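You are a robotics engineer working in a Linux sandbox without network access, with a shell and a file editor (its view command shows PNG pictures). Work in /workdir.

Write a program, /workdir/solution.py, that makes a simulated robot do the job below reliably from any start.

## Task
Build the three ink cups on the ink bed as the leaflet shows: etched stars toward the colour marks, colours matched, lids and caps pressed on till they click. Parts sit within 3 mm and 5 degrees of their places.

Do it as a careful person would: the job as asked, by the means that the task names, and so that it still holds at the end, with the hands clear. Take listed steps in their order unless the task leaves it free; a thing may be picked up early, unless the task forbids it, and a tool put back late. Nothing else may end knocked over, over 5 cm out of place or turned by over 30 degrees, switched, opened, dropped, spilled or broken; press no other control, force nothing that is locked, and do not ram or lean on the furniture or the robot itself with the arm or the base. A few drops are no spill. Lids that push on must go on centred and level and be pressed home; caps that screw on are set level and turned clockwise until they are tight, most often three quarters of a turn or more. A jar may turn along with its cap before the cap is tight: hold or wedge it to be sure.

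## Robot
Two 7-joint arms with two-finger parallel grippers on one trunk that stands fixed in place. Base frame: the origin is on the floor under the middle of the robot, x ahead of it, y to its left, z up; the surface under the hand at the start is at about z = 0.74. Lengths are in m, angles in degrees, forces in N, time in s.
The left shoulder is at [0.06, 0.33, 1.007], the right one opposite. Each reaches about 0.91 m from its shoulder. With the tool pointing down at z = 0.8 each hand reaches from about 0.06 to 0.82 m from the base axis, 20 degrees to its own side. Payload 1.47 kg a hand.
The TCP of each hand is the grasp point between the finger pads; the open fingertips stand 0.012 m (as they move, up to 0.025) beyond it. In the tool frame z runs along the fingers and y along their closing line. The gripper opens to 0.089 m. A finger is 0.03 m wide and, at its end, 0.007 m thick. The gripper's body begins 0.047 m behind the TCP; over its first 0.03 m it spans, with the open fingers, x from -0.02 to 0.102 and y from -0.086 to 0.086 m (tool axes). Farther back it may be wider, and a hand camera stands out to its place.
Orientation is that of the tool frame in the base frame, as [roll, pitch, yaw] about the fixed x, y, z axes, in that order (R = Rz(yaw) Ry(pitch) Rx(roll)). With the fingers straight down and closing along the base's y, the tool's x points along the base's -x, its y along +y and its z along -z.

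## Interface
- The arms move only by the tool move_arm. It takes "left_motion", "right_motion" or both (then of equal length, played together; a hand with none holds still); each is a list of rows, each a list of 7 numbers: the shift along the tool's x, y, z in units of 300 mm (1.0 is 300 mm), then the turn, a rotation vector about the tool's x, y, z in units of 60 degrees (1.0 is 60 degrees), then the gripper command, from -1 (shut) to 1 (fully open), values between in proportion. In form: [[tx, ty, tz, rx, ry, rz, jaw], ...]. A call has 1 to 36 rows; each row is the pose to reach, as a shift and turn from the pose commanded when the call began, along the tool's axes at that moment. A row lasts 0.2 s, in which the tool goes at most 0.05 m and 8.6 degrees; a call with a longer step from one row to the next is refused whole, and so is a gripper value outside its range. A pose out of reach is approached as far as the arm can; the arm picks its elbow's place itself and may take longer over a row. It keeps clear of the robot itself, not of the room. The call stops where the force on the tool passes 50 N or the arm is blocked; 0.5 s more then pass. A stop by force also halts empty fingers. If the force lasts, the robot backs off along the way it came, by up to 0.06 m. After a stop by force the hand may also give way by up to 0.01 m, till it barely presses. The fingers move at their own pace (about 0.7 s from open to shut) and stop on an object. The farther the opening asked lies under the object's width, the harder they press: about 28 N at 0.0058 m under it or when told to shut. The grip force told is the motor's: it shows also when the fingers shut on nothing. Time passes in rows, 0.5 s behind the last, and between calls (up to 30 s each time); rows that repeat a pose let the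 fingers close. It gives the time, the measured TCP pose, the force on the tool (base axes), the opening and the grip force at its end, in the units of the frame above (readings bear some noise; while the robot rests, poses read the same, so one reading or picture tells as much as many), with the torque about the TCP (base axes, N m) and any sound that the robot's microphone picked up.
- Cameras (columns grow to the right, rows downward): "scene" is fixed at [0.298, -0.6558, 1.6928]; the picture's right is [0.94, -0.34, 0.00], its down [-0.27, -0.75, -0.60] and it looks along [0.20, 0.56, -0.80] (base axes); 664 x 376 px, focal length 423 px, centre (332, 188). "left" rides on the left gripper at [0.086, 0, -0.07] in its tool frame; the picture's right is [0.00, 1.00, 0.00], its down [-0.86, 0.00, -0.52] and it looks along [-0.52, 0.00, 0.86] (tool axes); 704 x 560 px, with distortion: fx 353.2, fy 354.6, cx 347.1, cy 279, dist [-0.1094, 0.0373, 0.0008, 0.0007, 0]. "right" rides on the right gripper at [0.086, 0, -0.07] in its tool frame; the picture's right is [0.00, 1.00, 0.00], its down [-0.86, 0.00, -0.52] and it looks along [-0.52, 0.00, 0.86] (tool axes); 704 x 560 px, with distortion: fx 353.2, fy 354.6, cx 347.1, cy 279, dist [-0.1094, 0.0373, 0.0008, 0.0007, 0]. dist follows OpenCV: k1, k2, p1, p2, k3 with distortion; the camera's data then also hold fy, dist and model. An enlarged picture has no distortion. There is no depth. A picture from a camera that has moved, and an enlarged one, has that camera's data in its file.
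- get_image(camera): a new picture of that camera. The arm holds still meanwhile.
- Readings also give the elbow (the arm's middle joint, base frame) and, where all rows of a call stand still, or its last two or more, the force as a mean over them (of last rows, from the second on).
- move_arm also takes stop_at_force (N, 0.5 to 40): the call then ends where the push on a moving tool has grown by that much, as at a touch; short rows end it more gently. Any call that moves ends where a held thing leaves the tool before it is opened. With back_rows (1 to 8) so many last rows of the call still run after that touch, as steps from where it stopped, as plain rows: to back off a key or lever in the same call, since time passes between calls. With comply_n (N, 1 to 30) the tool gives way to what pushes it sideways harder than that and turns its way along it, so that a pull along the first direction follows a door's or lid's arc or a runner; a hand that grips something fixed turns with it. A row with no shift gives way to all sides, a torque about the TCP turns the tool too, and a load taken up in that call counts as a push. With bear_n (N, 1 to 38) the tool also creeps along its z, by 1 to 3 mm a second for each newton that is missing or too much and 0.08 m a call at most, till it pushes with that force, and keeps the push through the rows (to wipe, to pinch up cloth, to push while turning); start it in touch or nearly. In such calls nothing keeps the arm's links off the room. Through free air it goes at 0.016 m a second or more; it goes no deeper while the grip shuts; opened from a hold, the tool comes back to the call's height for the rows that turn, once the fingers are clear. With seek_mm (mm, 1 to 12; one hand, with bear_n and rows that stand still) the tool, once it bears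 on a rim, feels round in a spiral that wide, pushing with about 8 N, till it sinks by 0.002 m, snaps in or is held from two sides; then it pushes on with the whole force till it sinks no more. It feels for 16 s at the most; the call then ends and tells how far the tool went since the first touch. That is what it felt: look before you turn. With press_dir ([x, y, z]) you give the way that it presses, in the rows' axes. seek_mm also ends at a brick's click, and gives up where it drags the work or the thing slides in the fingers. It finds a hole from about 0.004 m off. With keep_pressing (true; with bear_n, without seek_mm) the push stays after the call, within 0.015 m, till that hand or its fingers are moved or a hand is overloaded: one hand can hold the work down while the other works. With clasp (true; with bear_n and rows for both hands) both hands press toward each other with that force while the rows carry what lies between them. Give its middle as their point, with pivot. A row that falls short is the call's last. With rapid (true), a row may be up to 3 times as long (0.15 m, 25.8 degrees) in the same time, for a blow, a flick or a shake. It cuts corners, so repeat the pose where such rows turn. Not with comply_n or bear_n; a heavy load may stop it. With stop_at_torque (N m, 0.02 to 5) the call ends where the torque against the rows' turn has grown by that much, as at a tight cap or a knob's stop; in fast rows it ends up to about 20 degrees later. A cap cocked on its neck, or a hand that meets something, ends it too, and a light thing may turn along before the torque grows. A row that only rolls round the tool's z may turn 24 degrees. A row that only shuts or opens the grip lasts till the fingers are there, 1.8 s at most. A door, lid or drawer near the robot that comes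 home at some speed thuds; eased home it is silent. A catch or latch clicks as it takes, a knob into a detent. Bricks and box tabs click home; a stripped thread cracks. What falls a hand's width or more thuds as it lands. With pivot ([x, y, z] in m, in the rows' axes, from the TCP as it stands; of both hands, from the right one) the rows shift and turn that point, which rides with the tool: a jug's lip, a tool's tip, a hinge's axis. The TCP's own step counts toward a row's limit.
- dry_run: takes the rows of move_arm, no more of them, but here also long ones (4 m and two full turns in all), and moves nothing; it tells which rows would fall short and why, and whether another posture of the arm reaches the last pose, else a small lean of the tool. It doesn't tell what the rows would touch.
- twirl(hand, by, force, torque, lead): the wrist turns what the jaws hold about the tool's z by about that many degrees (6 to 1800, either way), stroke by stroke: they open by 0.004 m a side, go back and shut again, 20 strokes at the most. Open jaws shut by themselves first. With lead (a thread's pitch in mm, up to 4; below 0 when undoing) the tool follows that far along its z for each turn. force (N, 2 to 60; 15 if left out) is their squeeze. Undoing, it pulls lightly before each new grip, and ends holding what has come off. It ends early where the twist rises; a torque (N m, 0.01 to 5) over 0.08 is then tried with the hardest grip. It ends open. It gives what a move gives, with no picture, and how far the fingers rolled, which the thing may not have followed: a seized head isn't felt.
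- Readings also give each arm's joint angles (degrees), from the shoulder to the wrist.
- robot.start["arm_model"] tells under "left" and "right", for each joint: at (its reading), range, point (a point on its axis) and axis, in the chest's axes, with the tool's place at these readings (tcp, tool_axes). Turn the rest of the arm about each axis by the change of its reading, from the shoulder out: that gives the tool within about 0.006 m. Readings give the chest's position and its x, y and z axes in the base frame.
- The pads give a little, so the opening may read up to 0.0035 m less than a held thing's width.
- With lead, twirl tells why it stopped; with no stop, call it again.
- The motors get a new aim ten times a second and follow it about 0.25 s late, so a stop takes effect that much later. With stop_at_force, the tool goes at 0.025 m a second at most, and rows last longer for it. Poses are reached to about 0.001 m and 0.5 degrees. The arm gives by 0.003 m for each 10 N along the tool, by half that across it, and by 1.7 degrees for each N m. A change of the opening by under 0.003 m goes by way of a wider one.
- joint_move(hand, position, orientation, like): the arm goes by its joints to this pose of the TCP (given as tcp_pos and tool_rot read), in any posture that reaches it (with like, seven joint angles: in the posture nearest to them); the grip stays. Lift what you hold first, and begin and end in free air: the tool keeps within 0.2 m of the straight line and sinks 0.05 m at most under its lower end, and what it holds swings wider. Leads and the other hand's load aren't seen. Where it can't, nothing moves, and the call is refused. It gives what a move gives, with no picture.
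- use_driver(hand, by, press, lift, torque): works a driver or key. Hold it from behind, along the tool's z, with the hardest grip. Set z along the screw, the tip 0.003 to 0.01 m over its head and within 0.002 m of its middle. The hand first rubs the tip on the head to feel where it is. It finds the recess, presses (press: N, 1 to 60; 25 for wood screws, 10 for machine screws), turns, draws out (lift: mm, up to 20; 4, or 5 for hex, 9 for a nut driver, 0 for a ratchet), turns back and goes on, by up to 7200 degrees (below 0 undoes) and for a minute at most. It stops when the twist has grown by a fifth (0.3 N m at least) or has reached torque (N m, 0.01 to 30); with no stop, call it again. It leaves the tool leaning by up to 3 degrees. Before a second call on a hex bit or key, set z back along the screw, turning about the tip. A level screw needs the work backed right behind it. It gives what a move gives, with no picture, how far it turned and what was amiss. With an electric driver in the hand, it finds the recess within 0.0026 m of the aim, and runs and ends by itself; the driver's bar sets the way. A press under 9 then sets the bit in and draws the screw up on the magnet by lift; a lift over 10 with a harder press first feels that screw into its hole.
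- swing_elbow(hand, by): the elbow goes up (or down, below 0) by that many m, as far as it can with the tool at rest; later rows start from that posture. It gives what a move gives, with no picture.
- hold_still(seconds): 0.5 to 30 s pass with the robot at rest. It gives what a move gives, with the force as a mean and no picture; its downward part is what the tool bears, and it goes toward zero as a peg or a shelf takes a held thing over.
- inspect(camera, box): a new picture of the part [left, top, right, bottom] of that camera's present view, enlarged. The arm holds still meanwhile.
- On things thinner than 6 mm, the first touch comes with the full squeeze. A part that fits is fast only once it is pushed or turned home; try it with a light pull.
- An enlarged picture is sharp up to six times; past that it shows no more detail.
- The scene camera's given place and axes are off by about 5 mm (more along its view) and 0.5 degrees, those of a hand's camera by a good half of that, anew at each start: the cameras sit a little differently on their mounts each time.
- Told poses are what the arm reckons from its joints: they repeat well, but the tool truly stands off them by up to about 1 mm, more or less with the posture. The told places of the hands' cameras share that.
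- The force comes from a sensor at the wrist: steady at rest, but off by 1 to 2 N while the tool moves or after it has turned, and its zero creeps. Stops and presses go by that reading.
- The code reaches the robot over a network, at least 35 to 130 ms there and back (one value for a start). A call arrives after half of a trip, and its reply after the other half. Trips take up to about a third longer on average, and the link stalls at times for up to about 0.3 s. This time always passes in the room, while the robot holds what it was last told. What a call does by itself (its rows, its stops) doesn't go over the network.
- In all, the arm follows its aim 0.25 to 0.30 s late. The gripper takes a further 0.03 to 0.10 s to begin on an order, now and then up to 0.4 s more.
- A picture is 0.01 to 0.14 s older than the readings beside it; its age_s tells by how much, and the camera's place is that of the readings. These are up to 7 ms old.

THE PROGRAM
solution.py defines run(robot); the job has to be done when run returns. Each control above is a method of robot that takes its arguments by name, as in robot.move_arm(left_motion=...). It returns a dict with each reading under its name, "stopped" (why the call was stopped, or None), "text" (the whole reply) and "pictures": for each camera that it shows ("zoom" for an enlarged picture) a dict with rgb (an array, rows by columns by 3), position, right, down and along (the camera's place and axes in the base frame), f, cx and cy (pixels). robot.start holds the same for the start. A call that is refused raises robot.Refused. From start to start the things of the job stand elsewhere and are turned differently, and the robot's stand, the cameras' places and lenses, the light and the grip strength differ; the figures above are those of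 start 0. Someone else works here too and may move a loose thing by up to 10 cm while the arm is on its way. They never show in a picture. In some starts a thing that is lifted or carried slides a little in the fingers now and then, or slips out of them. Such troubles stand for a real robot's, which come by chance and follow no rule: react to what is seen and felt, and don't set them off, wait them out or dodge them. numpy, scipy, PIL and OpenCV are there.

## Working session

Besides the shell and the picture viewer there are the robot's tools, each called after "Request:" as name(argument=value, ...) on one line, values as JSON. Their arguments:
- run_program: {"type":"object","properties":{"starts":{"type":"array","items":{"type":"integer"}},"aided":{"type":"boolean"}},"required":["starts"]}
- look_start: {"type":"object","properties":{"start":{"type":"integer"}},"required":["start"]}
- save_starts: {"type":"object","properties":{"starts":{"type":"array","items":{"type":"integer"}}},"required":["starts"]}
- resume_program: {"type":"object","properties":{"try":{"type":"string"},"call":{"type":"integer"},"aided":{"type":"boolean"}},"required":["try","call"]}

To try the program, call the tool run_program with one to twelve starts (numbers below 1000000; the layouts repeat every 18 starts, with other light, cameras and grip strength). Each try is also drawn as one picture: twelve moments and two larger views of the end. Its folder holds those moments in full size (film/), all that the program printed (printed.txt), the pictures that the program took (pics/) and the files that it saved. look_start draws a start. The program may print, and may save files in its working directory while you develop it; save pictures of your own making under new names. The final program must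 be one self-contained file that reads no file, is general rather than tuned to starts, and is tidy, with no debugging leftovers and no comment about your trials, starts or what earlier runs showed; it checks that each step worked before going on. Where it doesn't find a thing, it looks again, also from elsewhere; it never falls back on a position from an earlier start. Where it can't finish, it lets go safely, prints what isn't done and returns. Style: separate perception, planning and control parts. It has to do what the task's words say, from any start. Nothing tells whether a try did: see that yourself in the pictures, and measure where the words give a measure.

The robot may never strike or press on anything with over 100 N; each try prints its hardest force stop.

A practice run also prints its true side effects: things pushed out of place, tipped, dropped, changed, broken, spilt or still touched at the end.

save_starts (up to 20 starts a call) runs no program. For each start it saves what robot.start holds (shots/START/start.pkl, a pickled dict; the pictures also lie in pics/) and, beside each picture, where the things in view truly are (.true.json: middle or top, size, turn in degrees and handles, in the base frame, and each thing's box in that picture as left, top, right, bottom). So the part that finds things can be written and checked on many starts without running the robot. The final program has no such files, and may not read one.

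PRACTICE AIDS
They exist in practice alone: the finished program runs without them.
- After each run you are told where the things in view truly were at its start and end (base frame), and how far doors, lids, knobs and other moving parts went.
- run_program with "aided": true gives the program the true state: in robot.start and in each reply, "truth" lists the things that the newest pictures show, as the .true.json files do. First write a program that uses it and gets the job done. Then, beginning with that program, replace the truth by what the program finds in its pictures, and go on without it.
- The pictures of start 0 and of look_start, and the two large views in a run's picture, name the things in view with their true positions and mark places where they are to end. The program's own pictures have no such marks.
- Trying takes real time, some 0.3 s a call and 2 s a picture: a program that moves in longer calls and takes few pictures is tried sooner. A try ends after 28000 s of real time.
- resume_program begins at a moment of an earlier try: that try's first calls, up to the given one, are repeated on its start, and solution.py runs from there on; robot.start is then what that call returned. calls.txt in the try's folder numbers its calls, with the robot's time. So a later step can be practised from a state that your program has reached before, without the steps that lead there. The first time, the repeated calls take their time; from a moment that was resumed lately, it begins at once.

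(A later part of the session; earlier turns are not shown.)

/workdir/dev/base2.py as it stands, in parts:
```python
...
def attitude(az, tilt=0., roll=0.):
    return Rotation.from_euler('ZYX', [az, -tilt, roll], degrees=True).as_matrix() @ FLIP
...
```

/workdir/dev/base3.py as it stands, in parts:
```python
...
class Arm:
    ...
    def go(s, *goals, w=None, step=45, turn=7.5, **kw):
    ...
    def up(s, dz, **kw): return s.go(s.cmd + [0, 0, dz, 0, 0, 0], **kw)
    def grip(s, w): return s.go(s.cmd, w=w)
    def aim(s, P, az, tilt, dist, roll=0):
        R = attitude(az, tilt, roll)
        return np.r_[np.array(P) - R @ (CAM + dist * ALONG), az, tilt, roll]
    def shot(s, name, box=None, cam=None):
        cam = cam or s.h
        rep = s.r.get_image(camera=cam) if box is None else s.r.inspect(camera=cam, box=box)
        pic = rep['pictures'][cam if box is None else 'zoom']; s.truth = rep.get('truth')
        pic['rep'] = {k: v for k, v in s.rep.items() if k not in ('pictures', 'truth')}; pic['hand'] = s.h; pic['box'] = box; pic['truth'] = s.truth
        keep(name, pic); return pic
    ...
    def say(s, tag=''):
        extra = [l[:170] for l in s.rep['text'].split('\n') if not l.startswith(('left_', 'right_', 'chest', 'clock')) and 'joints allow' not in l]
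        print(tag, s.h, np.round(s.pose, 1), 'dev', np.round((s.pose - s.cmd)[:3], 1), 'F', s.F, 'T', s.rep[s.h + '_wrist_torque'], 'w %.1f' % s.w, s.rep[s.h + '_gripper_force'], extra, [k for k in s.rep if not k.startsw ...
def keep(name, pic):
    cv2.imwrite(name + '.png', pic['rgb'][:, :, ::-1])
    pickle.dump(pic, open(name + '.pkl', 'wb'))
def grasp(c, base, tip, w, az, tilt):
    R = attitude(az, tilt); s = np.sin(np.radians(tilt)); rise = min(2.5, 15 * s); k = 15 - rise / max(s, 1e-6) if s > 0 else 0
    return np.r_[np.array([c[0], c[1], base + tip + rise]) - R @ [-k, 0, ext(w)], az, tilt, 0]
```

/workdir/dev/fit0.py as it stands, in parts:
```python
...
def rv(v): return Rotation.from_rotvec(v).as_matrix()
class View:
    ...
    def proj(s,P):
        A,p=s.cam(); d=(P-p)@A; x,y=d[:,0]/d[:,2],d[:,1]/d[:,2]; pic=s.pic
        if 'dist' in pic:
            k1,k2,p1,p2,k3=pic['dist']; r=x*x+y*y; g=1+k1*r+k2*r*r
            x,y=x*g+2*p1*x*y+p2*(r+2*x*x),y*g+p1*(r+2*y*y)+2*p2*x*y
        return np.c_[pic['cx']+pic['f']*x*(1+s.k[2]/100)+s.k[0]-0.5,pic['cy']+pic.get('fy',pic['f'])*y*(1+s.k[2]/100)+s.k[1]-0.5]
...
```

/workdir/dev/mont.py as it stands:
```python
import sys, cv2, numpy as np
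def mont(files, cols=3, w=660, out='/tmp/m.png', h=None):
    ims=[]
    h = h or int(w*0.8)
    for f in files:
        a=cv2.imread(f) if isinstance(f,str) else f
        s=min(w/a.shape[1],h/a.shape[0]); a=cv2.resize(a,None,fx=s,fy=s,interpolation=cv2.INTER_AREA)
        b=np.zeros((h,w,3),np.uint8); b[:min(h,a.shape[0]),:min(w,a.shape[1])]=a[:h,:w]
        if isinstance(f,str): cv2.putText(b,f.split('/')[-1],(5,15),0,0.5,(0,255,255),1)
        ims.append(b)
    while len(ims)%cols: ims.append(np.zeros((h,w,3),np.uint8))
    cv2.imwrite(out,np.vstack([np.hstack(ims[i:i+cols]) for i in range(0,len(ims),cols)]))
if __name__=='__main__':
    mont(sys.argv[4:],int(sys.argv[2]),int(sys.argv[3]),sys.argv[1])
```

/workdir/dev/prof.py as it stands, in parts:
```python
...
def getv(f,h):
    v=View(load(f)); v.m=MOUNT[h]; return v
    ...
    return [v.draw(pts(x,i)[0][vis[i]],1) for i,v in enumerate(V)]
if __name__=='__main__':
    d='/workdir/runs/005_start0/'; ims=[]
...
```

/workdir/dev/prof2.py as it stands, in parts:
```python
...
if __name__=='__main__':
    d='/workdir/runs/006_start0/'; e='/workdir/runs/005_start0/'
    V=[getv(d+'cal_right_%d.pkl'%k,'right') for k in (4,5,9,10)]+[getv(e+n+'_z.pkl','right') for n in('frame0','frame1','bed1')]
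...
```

View /tmp/m.png

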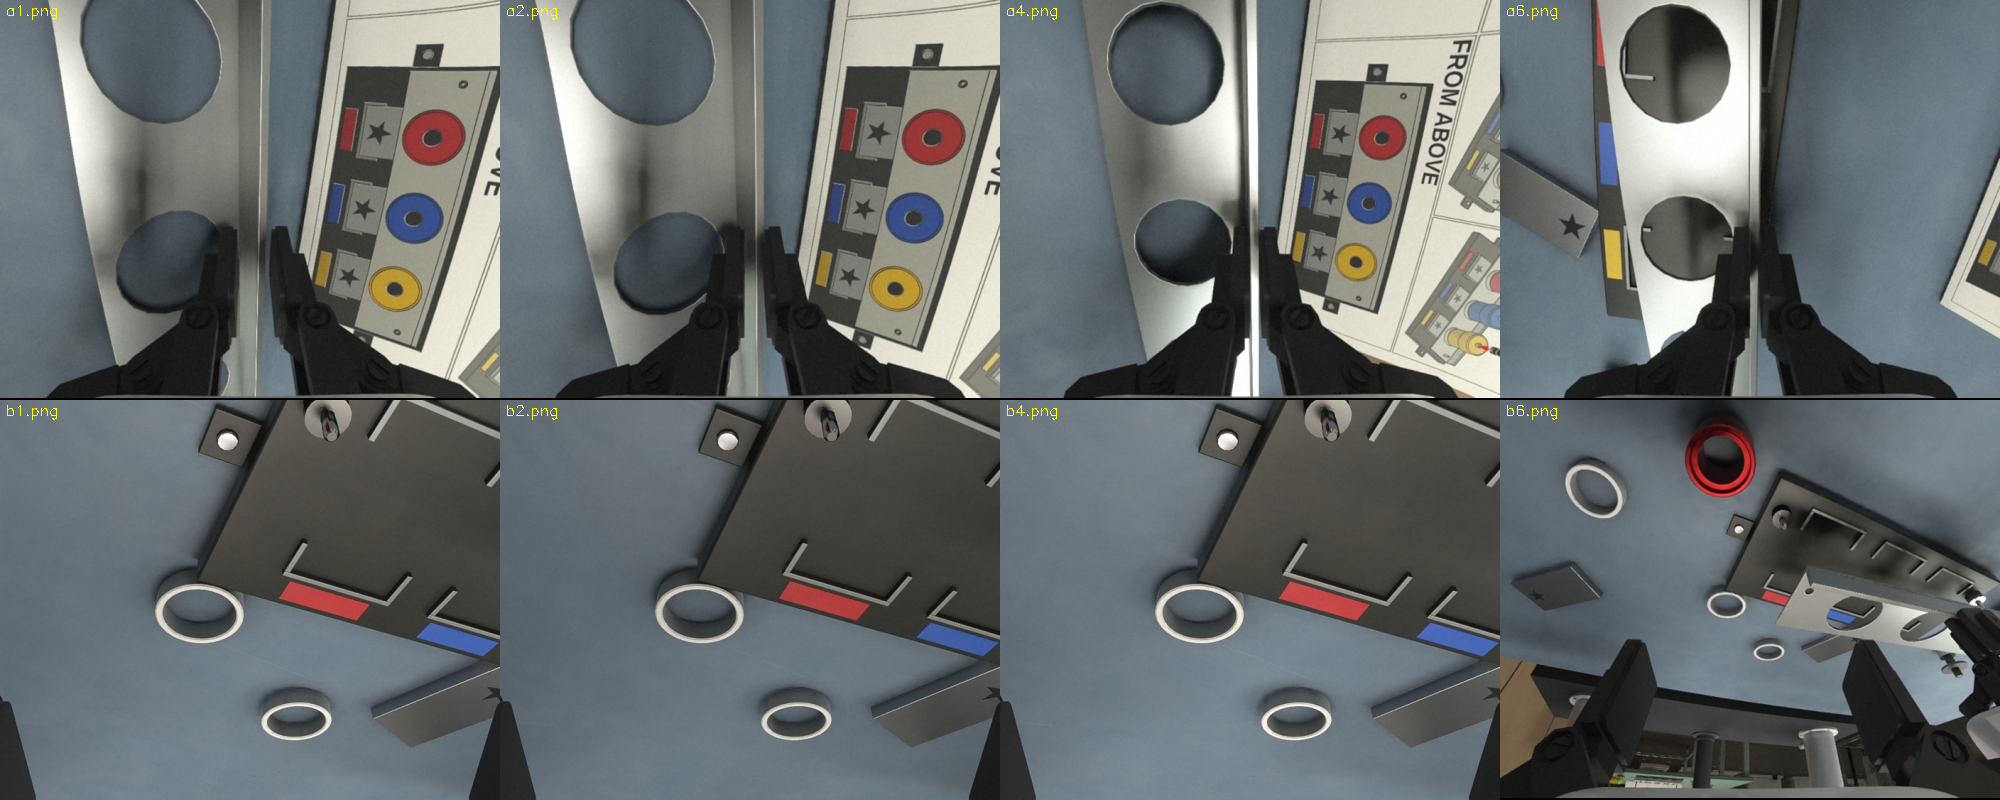

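```bash
cd /workdir; cat dev/base3.py > solution.py; cat >> solution.py <<'EOF'
def run(robot):
    R = Arm(robot, 'right'); L = Arm(robot, 'left')
    def park(A): A.go(np.r_[A.cmd[:2], 960], [380, 360 * A.side, 1000, 0, 0, 0])
    def pick(A, c, base, tip, w, az, tilt):
        q = grasp(c, base, tip, w, az, tilt)
        A.go(np.r_[A.cmd[:2], max(A.cmd[2], 900)], np.r_[q[:2], 900, q[3:]], q + [0, 0, 40, 0, 0, 0], w=min(88, w + 16)); A.go(q, step=10)
        A.grip(0); A.say('grip'); A.go(q + [0, 0, 20, 0, 0, 0], np.r_[q[:2], 900]); A.say('lifted'); return q
    def show(A, B, name, drop):
        s = A.side
        A.go([520, 40 * s, 960, 90 * s, 0, 0])
        B.go(B.aim([520, 40 * s, 960 - drop], -90 * s, -59, 190)); B.say('viewer')
        p = B.shot(name + '_side', [270, 215, 424, 338]); p['other'] = A.pose; keep(name + '_side', p)
        A.go([520, 40 * s, 960, 90 * s, -45, 0]); p = B.shot(name + '_under', [270, 190, 424, 313]); p['other'] = A.pose; keep(name + '_under', p)
        A.shot(name + '_held')
        park(B); A.go([520, 40 * s, 960, 0, 0, 0])
    def put(A, name, c, base, tip, w, az, tilt, force, above=22):
        q = grasp(c, base, tip, w, az, tilt); print(name, 'goal', q.round(1))
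        A.go(np.r_[q[:2], 920, q[3:]], q + [0, 0, above, 0, 0, 0]); A.say('hover'); A.shot(name + '_hover')
        for f in force:
            A.go(q - [0, 0, 14, 0, 0, 0], step=2, stop_at_force=f); A.say('  push %g' % f)
        A.shot(name + '_in'); A.grip(w + 12); A.say('open'); A.up(60); A.shot(name + '_after')
    park(R); park(L)
    pick(L, (483.3, 337.5), 739.2, 3, 56, -29, 0)
    put(L, 'plate', (650.4, -88), 753.6, 3, 56, -180 + 180, 0, [4], 8) if False else None
    q = L.cmd.copy(); L.shot('plate_held')
    L.go([560, 100, 900, 0, 0, 0]); L.go([560, 100, 900, -179.9, 0, 0], [650.4, 0, 900]); 
    put(L, 'plate', (650.4, 0), 753.6, 3, 56, -180, 0, [4], 10)
    pick(L, (773.8, 279.6), 739.2, 4, 50, 0, 20); L.shot('ring_held')
    put(L, 'ring', (670.4, 0), 763.6, 4, 50, 0, 20, [4], 10)
    pick(L, (629.4, 288.6), 739.2, 25, 50, 0, 0); show(L, R, 'barrel', 25)
    put(L, 'barrel', (670.4, 0), 770.6, 25, 50, 0, 0, [4, 8]); park(L)
    pick(R, (429.4, -124.3), 740.3, 40, 12, 0, 0); show(R, L, 'core', 35)
    put(R, 'core', (670.5, 0.95), 773.5, 40, 12, 0, 0, [4], 45)
    pick(R, (491, -247.6), 740.3, 5, 57, 0, 0); show(R, L, 'lid', 15)
    put(R, 'lid', (670.5, 0.95), 808, 5, 57, 0, 0, [4, 6, 8, 10, 10], 30)
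    pick(R, (687, -394), 740.3, 3, 18, 0, 0); show(R, L, 'cap', 20)
    put(R, 'cap', (670.5, 0.95), 831, 3, 18, 0, 0, [3, 5, 6, 8])
    R.go(R.aim([670, 0, 800], 0, -25, 200)); R.shot('done', [200, 160, 500, 400])
EOF
```

```text
(no output)
```

Request:
run_program(starts=[0], aided=true)

```text
start 0: the program ran to its end; ended at 196 s after 115 calls; force stops 0; side effects: none; picture: runs/009_start0/film.png
truly, at the start (base frame, m): etched plate middle [0.513, 0.462, 0.745], turned 113.0 degrees; etched plate middle [0.483, 0.337, 0.745], turned 61.0 degrees; etched plate middle [0.438, 0.101, 0.745], turned -124.0 degrees; cup frame middle [0.797, -0.166, 0.75], turned 90.0 degrees; doctor ring middle [0.83, 0.184, 0.746], turned -160.0 degrees; doctor ring middle [0.918, 0.402, 0.746], turned 39.0 degrees; doctor ring middle [0.774, 0.279, 0.746], turned 115.0 degrees; cup barrel middle [0.766, 0.07, 0.761], turned -151.0 degrees; cup barrel middle [0.559, 0.205, 0.761], turned 109.0 degrees; cup barrel middle [0.629, 0.288, 0.761], turned 113.0 degrees; magnet core middle [0.429, -0.125, 0.767], turned 79.0 degrees; magnet core middle [0.554, 0.058, 0.767], turned -145.0 degrees; magnet core middle [0.368, -0.271, 0.767], turned -131.0 degrees; cup lid middle [0.491, -0.249, 0.755], turned -110.0 degrees; cup lid middle [0.703, -0.474, 0.755], turned -33.0 degrees; cup lid middle [0.595, -0.387, 0.755], turned 125.0 degrees
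truly, at the end (base frame, m): etched plate middle [0.513, 0.462, 0.745], turned 113.0 degrees; etched plate middle [0.651, 0.0, 0.763], turned -90.0 degrees; etched plate middle [0.438, 0.101, 0.745], turned -124.0 degrees; cup frame middle [0.797, -0.166, 0.75], turned 90.0 degrees; doctor ring middle [0.673, 0.0, 0.775], turned 115.0 degrees; cup barrel middle [0.766, 0.07, 0.761], turned -151.0 degrees; cup barrel middle [0.559, 0.205, 0.761], turned 109.0 degrees; cup barrel middle [0.672, 0.001, 0.796], turned 113.0 degrees; magnet core middle [0.671, 0.001, 0.804], turned 84.0 degrees; magnet core middle [0.554, 0.058, 0.767], turned -145.0 degrees; magnet core middle [0.368, -0.271, 0.767], turned -131.0 degrees; cup lid middle [0.669, 0.003, 0.83], turned -111.0 degrees; cup lid middle [0.703, -0.474, 0.755], turned -33.0 degrees; cup lid middle [0.595, -0.387, 0.755], turned 125.0 degrees; filler cap middle [0.747, -0.412, 0.747], turned -149.0 degrees; filler cap middle [0.579, -0.201, 0.747], turned 14.0 degrees
-0.2 -0.4  0.7] T [0.02, -0.02, 0.0] w 56.7 27.9 ["stopped in row 5 (right hand): the force on the tool changed by as much as was asked; the commanded pose now lies on the row's line, as far along as the tool got"] []
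  push 10 right [671.    3.3 844.2  -0.1   0.3   0. ] dev [0.5 2.3 0. ] F [-0.7 -0.3  1.4] T [-0.04, -0.03, -0.02] w 56.7 27.7 ["stopped in row 5 (right hand): the force on the tool changed by as much as was asked; the commanded pose now lies on the row's line, as far along as the tool got"] []
open right [669.7   2.6 844.1  -0.1   0.3   0. ] dev [-0.8  1.6 -0.1] F [ 0.1  0.2 -0.3] T [-0.03, 0.02, 0.0] w 68.9 0.0 [] []
grip right [ 687.8 -391.5  766.5    0.2    0.1    0.2] dev [ 0.8  2.5 -1.8] F [0.  0.3 0.1] T [-0.04, 0.01, 0.0] w 0.0 22.0 [] []
lifted right [ 687.3 -391.7  898.3    0.3    0.1    0.2] dev [ 0.3  2.3 -1.7] F [ 0.   0.1 -0.4] T [-0.01, 0.0, 0.0] w 0.0 23.2 [] []
viewer left [519.8  46.1 976.6  90.  -58.9   0.1] dev [-0.2  0.4 -0.6] F [-0.9 -0.4  0.1] T [0.03, -0.08, 0.11] w 62.4 0.0 [] []
cap goal [670.5   1.  859.    0.    0.    0. ]
hover right [669.7   2.4 881.2   0.2   0.3   0.2] dev [-0.8  1.4  0.2] F [0.1 0.1 0.1] T [-0.02, 0.02, -0.01] w 0.0 22.9 [] []
  push 3 right [671.1   2.5 870.6   0.2   0.3   0.2] dev [0.6 1.6 0. ] F [ 0.1 -0.8  1.2] T [0.04, 0.01, 0.01] w 0.0 21.9 ["stopped in row 8 (right hand): the force on the tool changed by as much as was asked; the commanded pose now lies on the row's line, as far along as the tool got"] []
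  push 5 right [671.    3.  870.5   0.2   0.3   0.2] dev [0.5 2.  0. ] F [-0.1 -0.1  1.2] T [-0.06, 0.01, 0.01] w 0.0 21.8 ["stopped in row 4 (right hand): the force on the tool changed by as much as was asked; the commanded pose now lies on the row's line, as far along as the tool got"] []
  push 6 right [670.8   3.3 870.4   0.2   0.5   0.4] dev [0.3 2.3 0. ] F [-0.6 -0.6  1.5] T [0.0, -0.03, -0.01] w 0.0 22.5 ["stopped in row 5 (right hand): the force on the tool changed by as much as was asked; the commanded pose now lies on the row's line, as far along as the tool got"] []
  push 8 right [671.    3.3 870.4   0.3   0.3   0.3] dev [0.5 2.3 0. ] F [-0.2 -0.4  1.8] T [-0.01, 0.04, 0.01] w 0.0 22.2 ["stopped in row 6 (right hand): the force on the tool changed by as much as was asked; the commanded pose now lies on the row's line, as far along as the tool got"] []
open right [670.5   2.7 868.4   0.3   0.3   0.3] dev [ 0.   1.8 -2. ] F [0.2 0.1 0. ] T [-0.01, 0.04, 0.01] w 30.0 0.0 [] []
```

```bash
cd /workdir/runs/009_start0; cut -c1-175 printed.txt; python3 ../../dev/mont.py /tmp/m.png 4 500 barrel_side.png barrel_under.png core_side.png core_under.png lid_side.png lid_under.png plate_hover.png ring_hover.png barrel_hover.png core_hover.png lid_hover.png lid_in.png core_after.png lid_after.png cap_held.png done.png
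```

```text
grip left [483.1 337.4 763.5 -28.9   0.2  -0.1] dev [-0.2 -0.1 -0.3] F [ 0.1  0.  -1.2] T [0.03, -0.26, -0.01] w 55.9 27.6 [] []
lifted left [482.9 337.6 900.1 -28.9  -0.   -0.1] dev [-0.4  0.1  0.1] F [-0.2 -0.3 -5.4] T [0.05, -0.02, -0.02] w 55.9 27.1 [] []
plate goal [ 650.4    0.   778.2 -180.     0.     0. ]
hover left [ 651.6   -0.5  789.4 -179.8    0.1    0. ] dev [ 1.2 -0.5  1.2] F [-0.1  0.2 -3.8] T [-0.04, -0.01, 0.0] w 55.9 28.1 [] []
  push 4 left [ 652.    -0.5  783.6 -179.8   -0.1   -0.1] dev [ 1.6 -0.5  0. ] F [ 0.   0.2 -2.9] T [-0.01, -0.1, 0.02] w 55.9 27.8 ["stopped in row 6 (left hand): the force o
open left [ 651.     0.   782.4 -179.8   -0.1   -0.1] dev [ 0.6  0.  -1.2] F [ 0.   0.  -0.2] T [0.01, -0.01, -0.01] w 67.5 0.1 [] []
grip left [773.5 280.  769.3   0.   20.    0.1] dev [ 0.2  0.4 -0.3] F [-0.6 -0.9 -1.6] T [0.16, -0.16, 0.02] w 50.0 28.1 [] []
lifted left [773.9 279.6 898.4   0.1  20.    0.2] dev [ 0.6  0.  -1.6] F [-0.5 -0.7 -2.3] T [0.12, -0.16, 0.01] w 50.0 28.0 [] []
ring goal [669.9   0.  794.    0.   20.    0. ]
hover left [671.   -0.1 803.6   0.   20.    0.1] dev [ 1.1 -0.1 -0.4] F [-0.3 -0.8 -1.9] T [0.14, -0.11, 0.03] w 50.0 27.6 [] []
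  push 4 left [670.9  -0.4 798.3   0.   20.    0.1] dev [ 1.  -0.4  0. ] F [-0.5  0.3  0.7] T [-0.06, -0.07, -0.02] w 50.0 28.2 ["stopped in row 6 (left hand): the force on th
open left [670.4   0.9 798.1   0.   20.    0.1] dev [ 0.5  0.9 -0.2] F [0.  0.  0.2] T [0.0, 0.01, 0.0] w 62.1 0.1 [] []
grip left [629.7 289.1 786.8  -0.1  -0.   -0.1] dev [ 0.3  0.5 -0. ] F [0.  0.2 0. ] T [-0.04, -0.02, -0.01] w 50.0 28.1 [] []
lifted left [628.6 289.1 898.9  -0.1  -0.2   0. ] dev [-0.8  0.5 -1.1] F [-0.3  0.2 -1.5] T [-0.03, -0.05, 0.0] w 50.0 27.6 [] []
viewer right [520.5 -45.5 973.  -90.  -59.2  -0.2] dev [0.5 0.2 0.8] F [ 0.7  0.2 -0.5] T [0.05, 0.05, 0.07] w 88.8 0.1 [] []
barrel goal [670.4   0.  818.2   0.    0.    0. ]
hover left [670.4   0.3 839.9  -0.   -0.1   0.2] dev [ 0.   0.3 -0.3] F [ 0.2  0.  -1.2] T [0.03, 0.04, 0.0] w 50.0 28.1 [] []
  push 4 left [670.9   0.2 826.4   0.   -0.    0.2] dev [0.5 0.2 0. ] F [0.  0.  0.1] T [0.02, 0.0, 0.0] w 50.0 27.5 ["stopped in row 10 (left hand): the force on the tool cha
  push 8 left [671.5   0.1 820.9   0.   -0.    0.2] dev [1.1 0.1 0. ] F [0.2 0.2 0.9] T [-0.02, -0.01, 0.0] w 50.0 27.7 ["stopped in row 6 (left hand): the force on the tool c
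open left [670.6   0.4 821.1   0.   -0.    0.2] dev [0.2 0.4 0.2] F [ 0.2 -0.1 -0.1] T [0.01, 0.02, -0.01] w 62.4 0.0 [] []
grip right [ 429.5 -123.6  805.2    0.2    0.2    0.1] dev [ 0.1  0.7 -0. ] F [ 0.4 -0.5 -0.4] T [-0.01, 0.07, -0.01] w 11.9 28.3 [] []
lifted right [ 428.8 -123.6  900.6    0.2    0.2    0.1] dev [-0.6  0.7  0.6] F [ 0.2  0.6 -1.8] T [-0.1, 0.04, -0.01] w 11.9 27.5 [] []
viewer left [519.7  45.7 961.7  89.9 -59.    0. ] dev [-0.3 -0.  -0.5] F [-0.2  0.1  0.3] T [0.01, -0.04, 0.03] w 62.4 0.1 [] []
core goal [670.5   1.  838.4   0.    0.    0. ]
hover right [670.    2.4 884.9   0.3   0.3   0.1] dev [-0.5  1.4  1.5] F [ 0.5 -0.2 -1.6] T [0.03, 0.08, -0.01] w 11.9 28.0 [] []
  push 4 right [670.5   3.1 848.3   0.3   0.3   0.1] dev [0.  2.2 0. ] F [-0.2 -0.1  0.2] T [-0.03, -0.01, 0.01] w 11.9 28.2 ["stopped in row 22 (right hand): the force on the
open right [670.5   3.2 848.3   0.3   0.3   0.1] dev [0.  2.2 0. ] F [-0.1  0.2 -0.2] T [-0.03, -0.04, 0.01] w 24.3 0.1 [] []
grip right [ 491.1 -246.3  766.     0.3    0.4   -0.1] dev [ 0.1  1.3 -0.7] F [-0.1  0.5  2.6] T [-0.13, 0.02, 0.0] w 56.7 27.9 [] []
lifted right [ 490.7 -246.4  898.9    0.2    0.2    0.2] dev [-0.3  1.2 -1.1] F [-0.1 -0.1 -0.5] T [0.01, -0.02, 0.01] w 56.7 27.9 [] []
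viewer left [520.1  46.1 981.6  89.9 -59.1   0.2] dev [ 0.1  0.4 -0.6] F [-0.3 -0.2  0.1] T [0.03, -0.05, 0.05] w 62.4 0.1 [] []
lid goal [670.5   1.  834.4   0.    0.    0. ]
hover right [670.1   2.  864.    0.1   0.3   0. ] dev [-0.4  1.  -0.4] F [ 0.   0.4 -0.4] T [-0.06, 0.0, 0.01] w 56.7 27.5 [] []
  push 4 right [670.6   2.8 844.9   0.1   0.4   0.1] dev [0.1 1.8 0. ] F [0.3 0.2 0.6] T [-0.01, -0.02, -0.01] w 56.7 28.0 ["stopped in row 13 (right hand): the force on the t
  push 6 right [670.9   3.  844.3   0.    0.4   0.1] dev [0.4 2.  0. ] F [-0.2 -0.1  0.3] T [0.01, -0.06, 0.0] w 56.7 27.9 ["stopped in row 5 (right hand): the force on the to
  push 8 right [670.5   3.3 844.2   0.1   0.4   0.1] dev [0.  2.3 0. ] F [-0.1  0.2  0.7] T [-0.03, -0.04, 0.0] w 56.7 27.5 ["stopped in row 5 (right hand): the force on the t
  push 10 right [671.1   3.3 844.2  -0.    0.4  -0. ] dev [0.6 2.3 0. ] F [-0.2 -0.4  0.7] T [0.02, -0.02, 0.0] w 56.7 27.9 ["stopped in row 5 (right hand): the force on the t
  push 10 right [671.    3.3 844.2  -0.1   0.3   0. ] dev [0.5 2.3 0. ] F [-0.7 -0.3  1.4] T [-0.04, -0.03, -0.02] w 56.7 27.7 ["stopped in row 5 (right hand): the force on th
open right [669.7   2.6 844.1  -0.1   0.3   0. ] dev [-0.8  1.6 -0.1] F [ 0.1  0.2 -0.3] T [-0.03, 0.02, 0.0] w 68.9 0.0 [] []
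grip right [ 687.8 -391.5  766.5    0.2    0.1    0.2] dev [ 0.8  2.5 -1.8] F [0.  0.3 0.1] T [-0.04, 0.01, 0.0] w 0.0 22.0 [] []
lifted right [ 687.3 -391.7  898.3    0.3    0.1    0.2] dev [ 0.3  2.3 -1.7] F [ 0.   0.1 -0.4] T [-0.01, 0.0, 0.0] w 0.0 23.2 [] []
viewer left [519.8  46.1 976.6  90.  -58.9   0.1] dev [-0.2  0.4 -0.6] F [-0.9 -0.4  0.1] T [0.03, -0.08, 0.11] w 62.4 0.0 [] []
cap goal [670.5   1.  859.    0.    0.    0. ]
hover right [669.7   2.4 881.2   0.2   0.3   0.2] dev [-0.8  1.4  0.2] F [0.1 0.1 0.1] T [-0.02, 0.02, -0.01] w 0.0 22.9 [] []
  push 3 right [671.1   2.5 870.6   0.2   0.3   0.2] dev [0.6 1.6 0. ] F [ 0.1 -0.8  1.2] T [0.04, 0.01, 0.01] w 0.0 21.9 ["stopped in row 8 (right hand): the force on the too
  push 5 right [671.    3.  870.5   0.2   0.3   0.2] dev [0.5 2.  0. ] F [-0.1 -0.1  1.2] T [-0.06, 0.01, 0.01] w 0.0 21.8 ["stopped in row 4 (right hand): the force on the to
  push 6 right [670.8   3.3 870.4   0.2   0.5   0.4] dev [0.3 2.3 0. ] F [-0.6 -0.6  1.5] T [0.0, -0.03, -0.01] w 0.0 22.5 ["stopped in row 5 (right hand): the force on the to
  push 8 right [671.    3.3 870.4   0.3   0.3   0.3] dev [0.5 2.3 0. ] F [-0.2 -0.4  1.8] T [-0.01, 0.04, 0.01] w 0.0 22.2 ["stopped in row 6 (right hand): the force on the to
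open right [670.5   2.7 868.4   0.3   0.3   0.3] dev [ 0.   1.8 -2. ] F [0.2 0.1 0. ] T [-0.01, 0.04, 0.01] w 30.0 0.0 [] []
```

View /tmp/m.png

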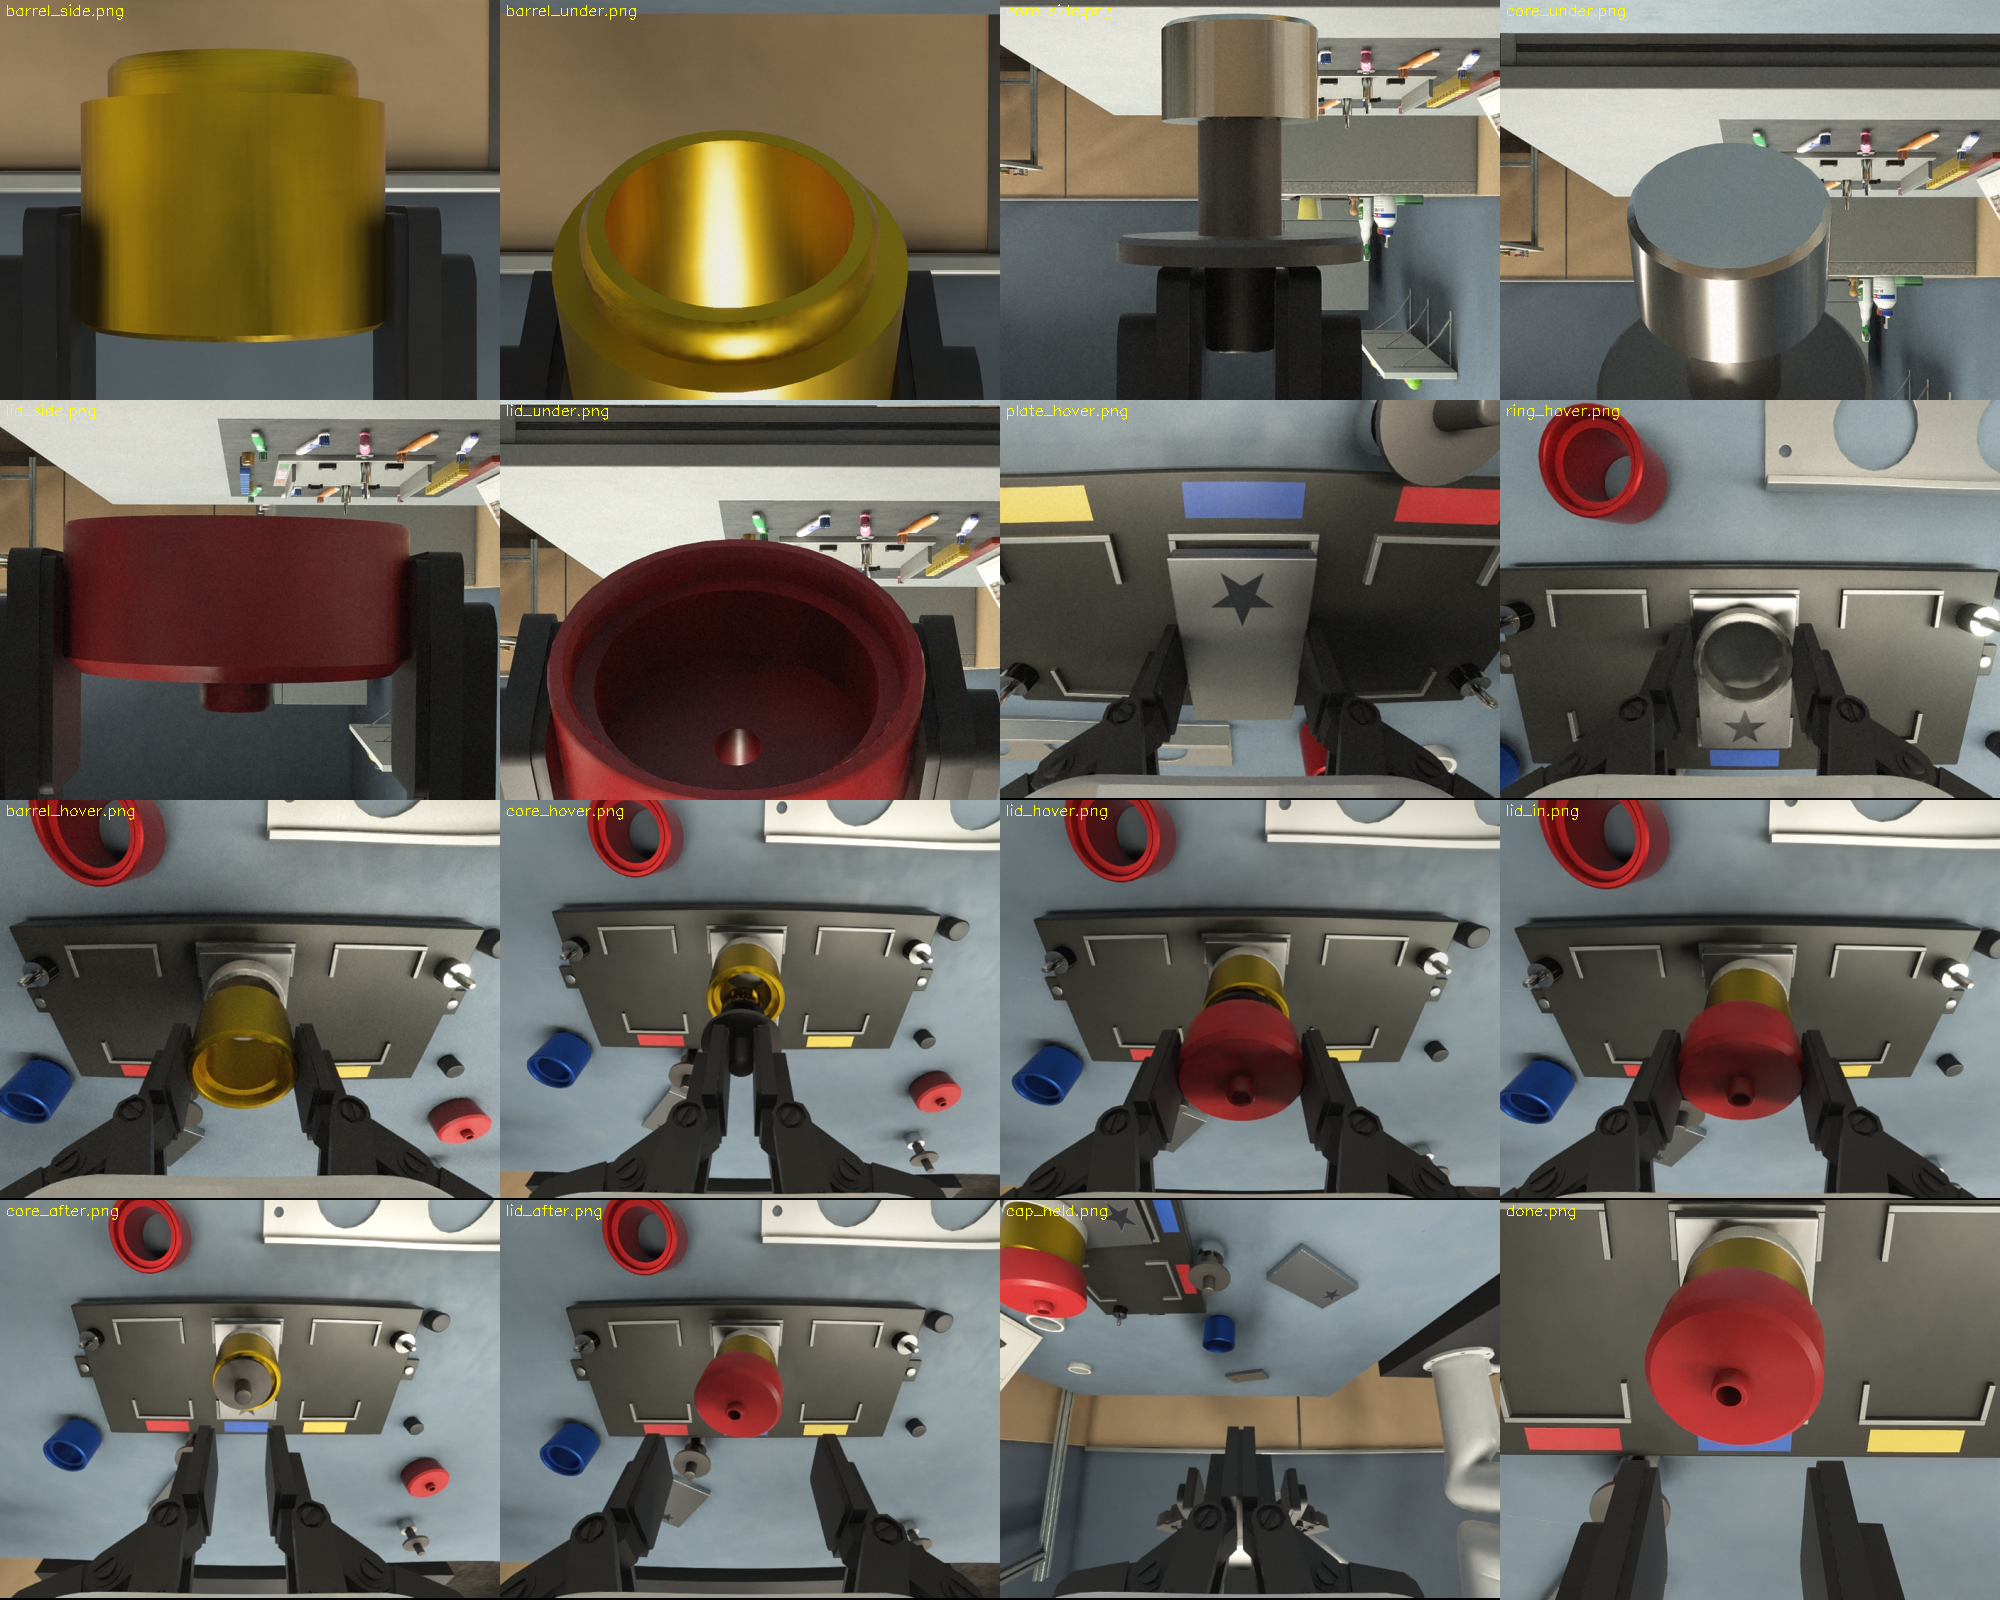

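```bash
cd /workdir/dev; cat > g3.py <<'EOF'
from prof import *
from base2 import attitude
def plane(v,o,ex,ey,xr,yr,res,grid=10):
    xs=np.arange(xr[0],xr[1],res); ys=np.arange(yr[0],yr[1],res); X,Y=np.meshgrid(xs,ys)
    uv=v.proj(o+X.reshape(-1,1)*ex+Y.reshape(-1,1)*ey).reshape(X.shape+(2,)).astype(np.float32)
    im=cv2.remap(np.ascontiguousarray(v.pic['rgb'][:,:,::-1]),uv[...,0],uv[...,1],cv2.INTER_CUBIC)
    for g in range(int(xr[0]),int(xr[1]),grid):
        c=int((g-xr[0])/res); im[::4,c]=(0,255,0); cv2.putText(im,str(g),(c+1,10),0,0.33,(0,255,255))
    for g in range(int(yr[0]),int(yr[1]),grid):
        c=int((g-yr[0])/res); im[c,::4]=(0,255,0); cv2.putText(im,str(g),(1,c-1),0,0.33,(0,255,255))
    return im
if __name__=='__main__':
    d='/workdir/runs/006_start0/'; ims=[]
    for n,ax in (('grip_-90_10',1),('grip_-90_3',1),('grip_-90_-5',1),('grip_0_-10',0)):
        v=getv(d+n+'.pkl','right'); q=v.pic['other']; R=attitude(*q[3:])
        ims.append(plane(v,q[:3]*1000,R[:,ax],R[:,2],(-120,120),(-160,40),0.38,20))
    v=getv('/workdir/runs/005_start0/plate2_z.pkl','left'); R=rv([0,0,np.radians(61)])
    ims.append(plane(v,np.array([483.3,337.5,749.2]),R[:,0],R[:,1],(-60,60),(-60,60),0.2))
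    v=getv('/workdir/runs/009_start0/lid_under.pkl','left'); q=v.pic['other']; R=attitude(*q[3:])
    ims.append(plane(v,q[:3]+R[:,2]*26.1,R[:,1],R[:,0],(-35,35),(-35,35),0.12,5))
    mont(ims,3,640,'/tmp/m.png',560)
    v=getv('/workdir/runs/004_start0/leaf.pkl','right'); cv2.imwrite('/tmp/a.png',v.pic['rgb'][:,:,::-1])
EOF
python3 g3.py; grep -l leaflet ../shots/*/pics/*.true.json | head
```

```text
(no output)
```

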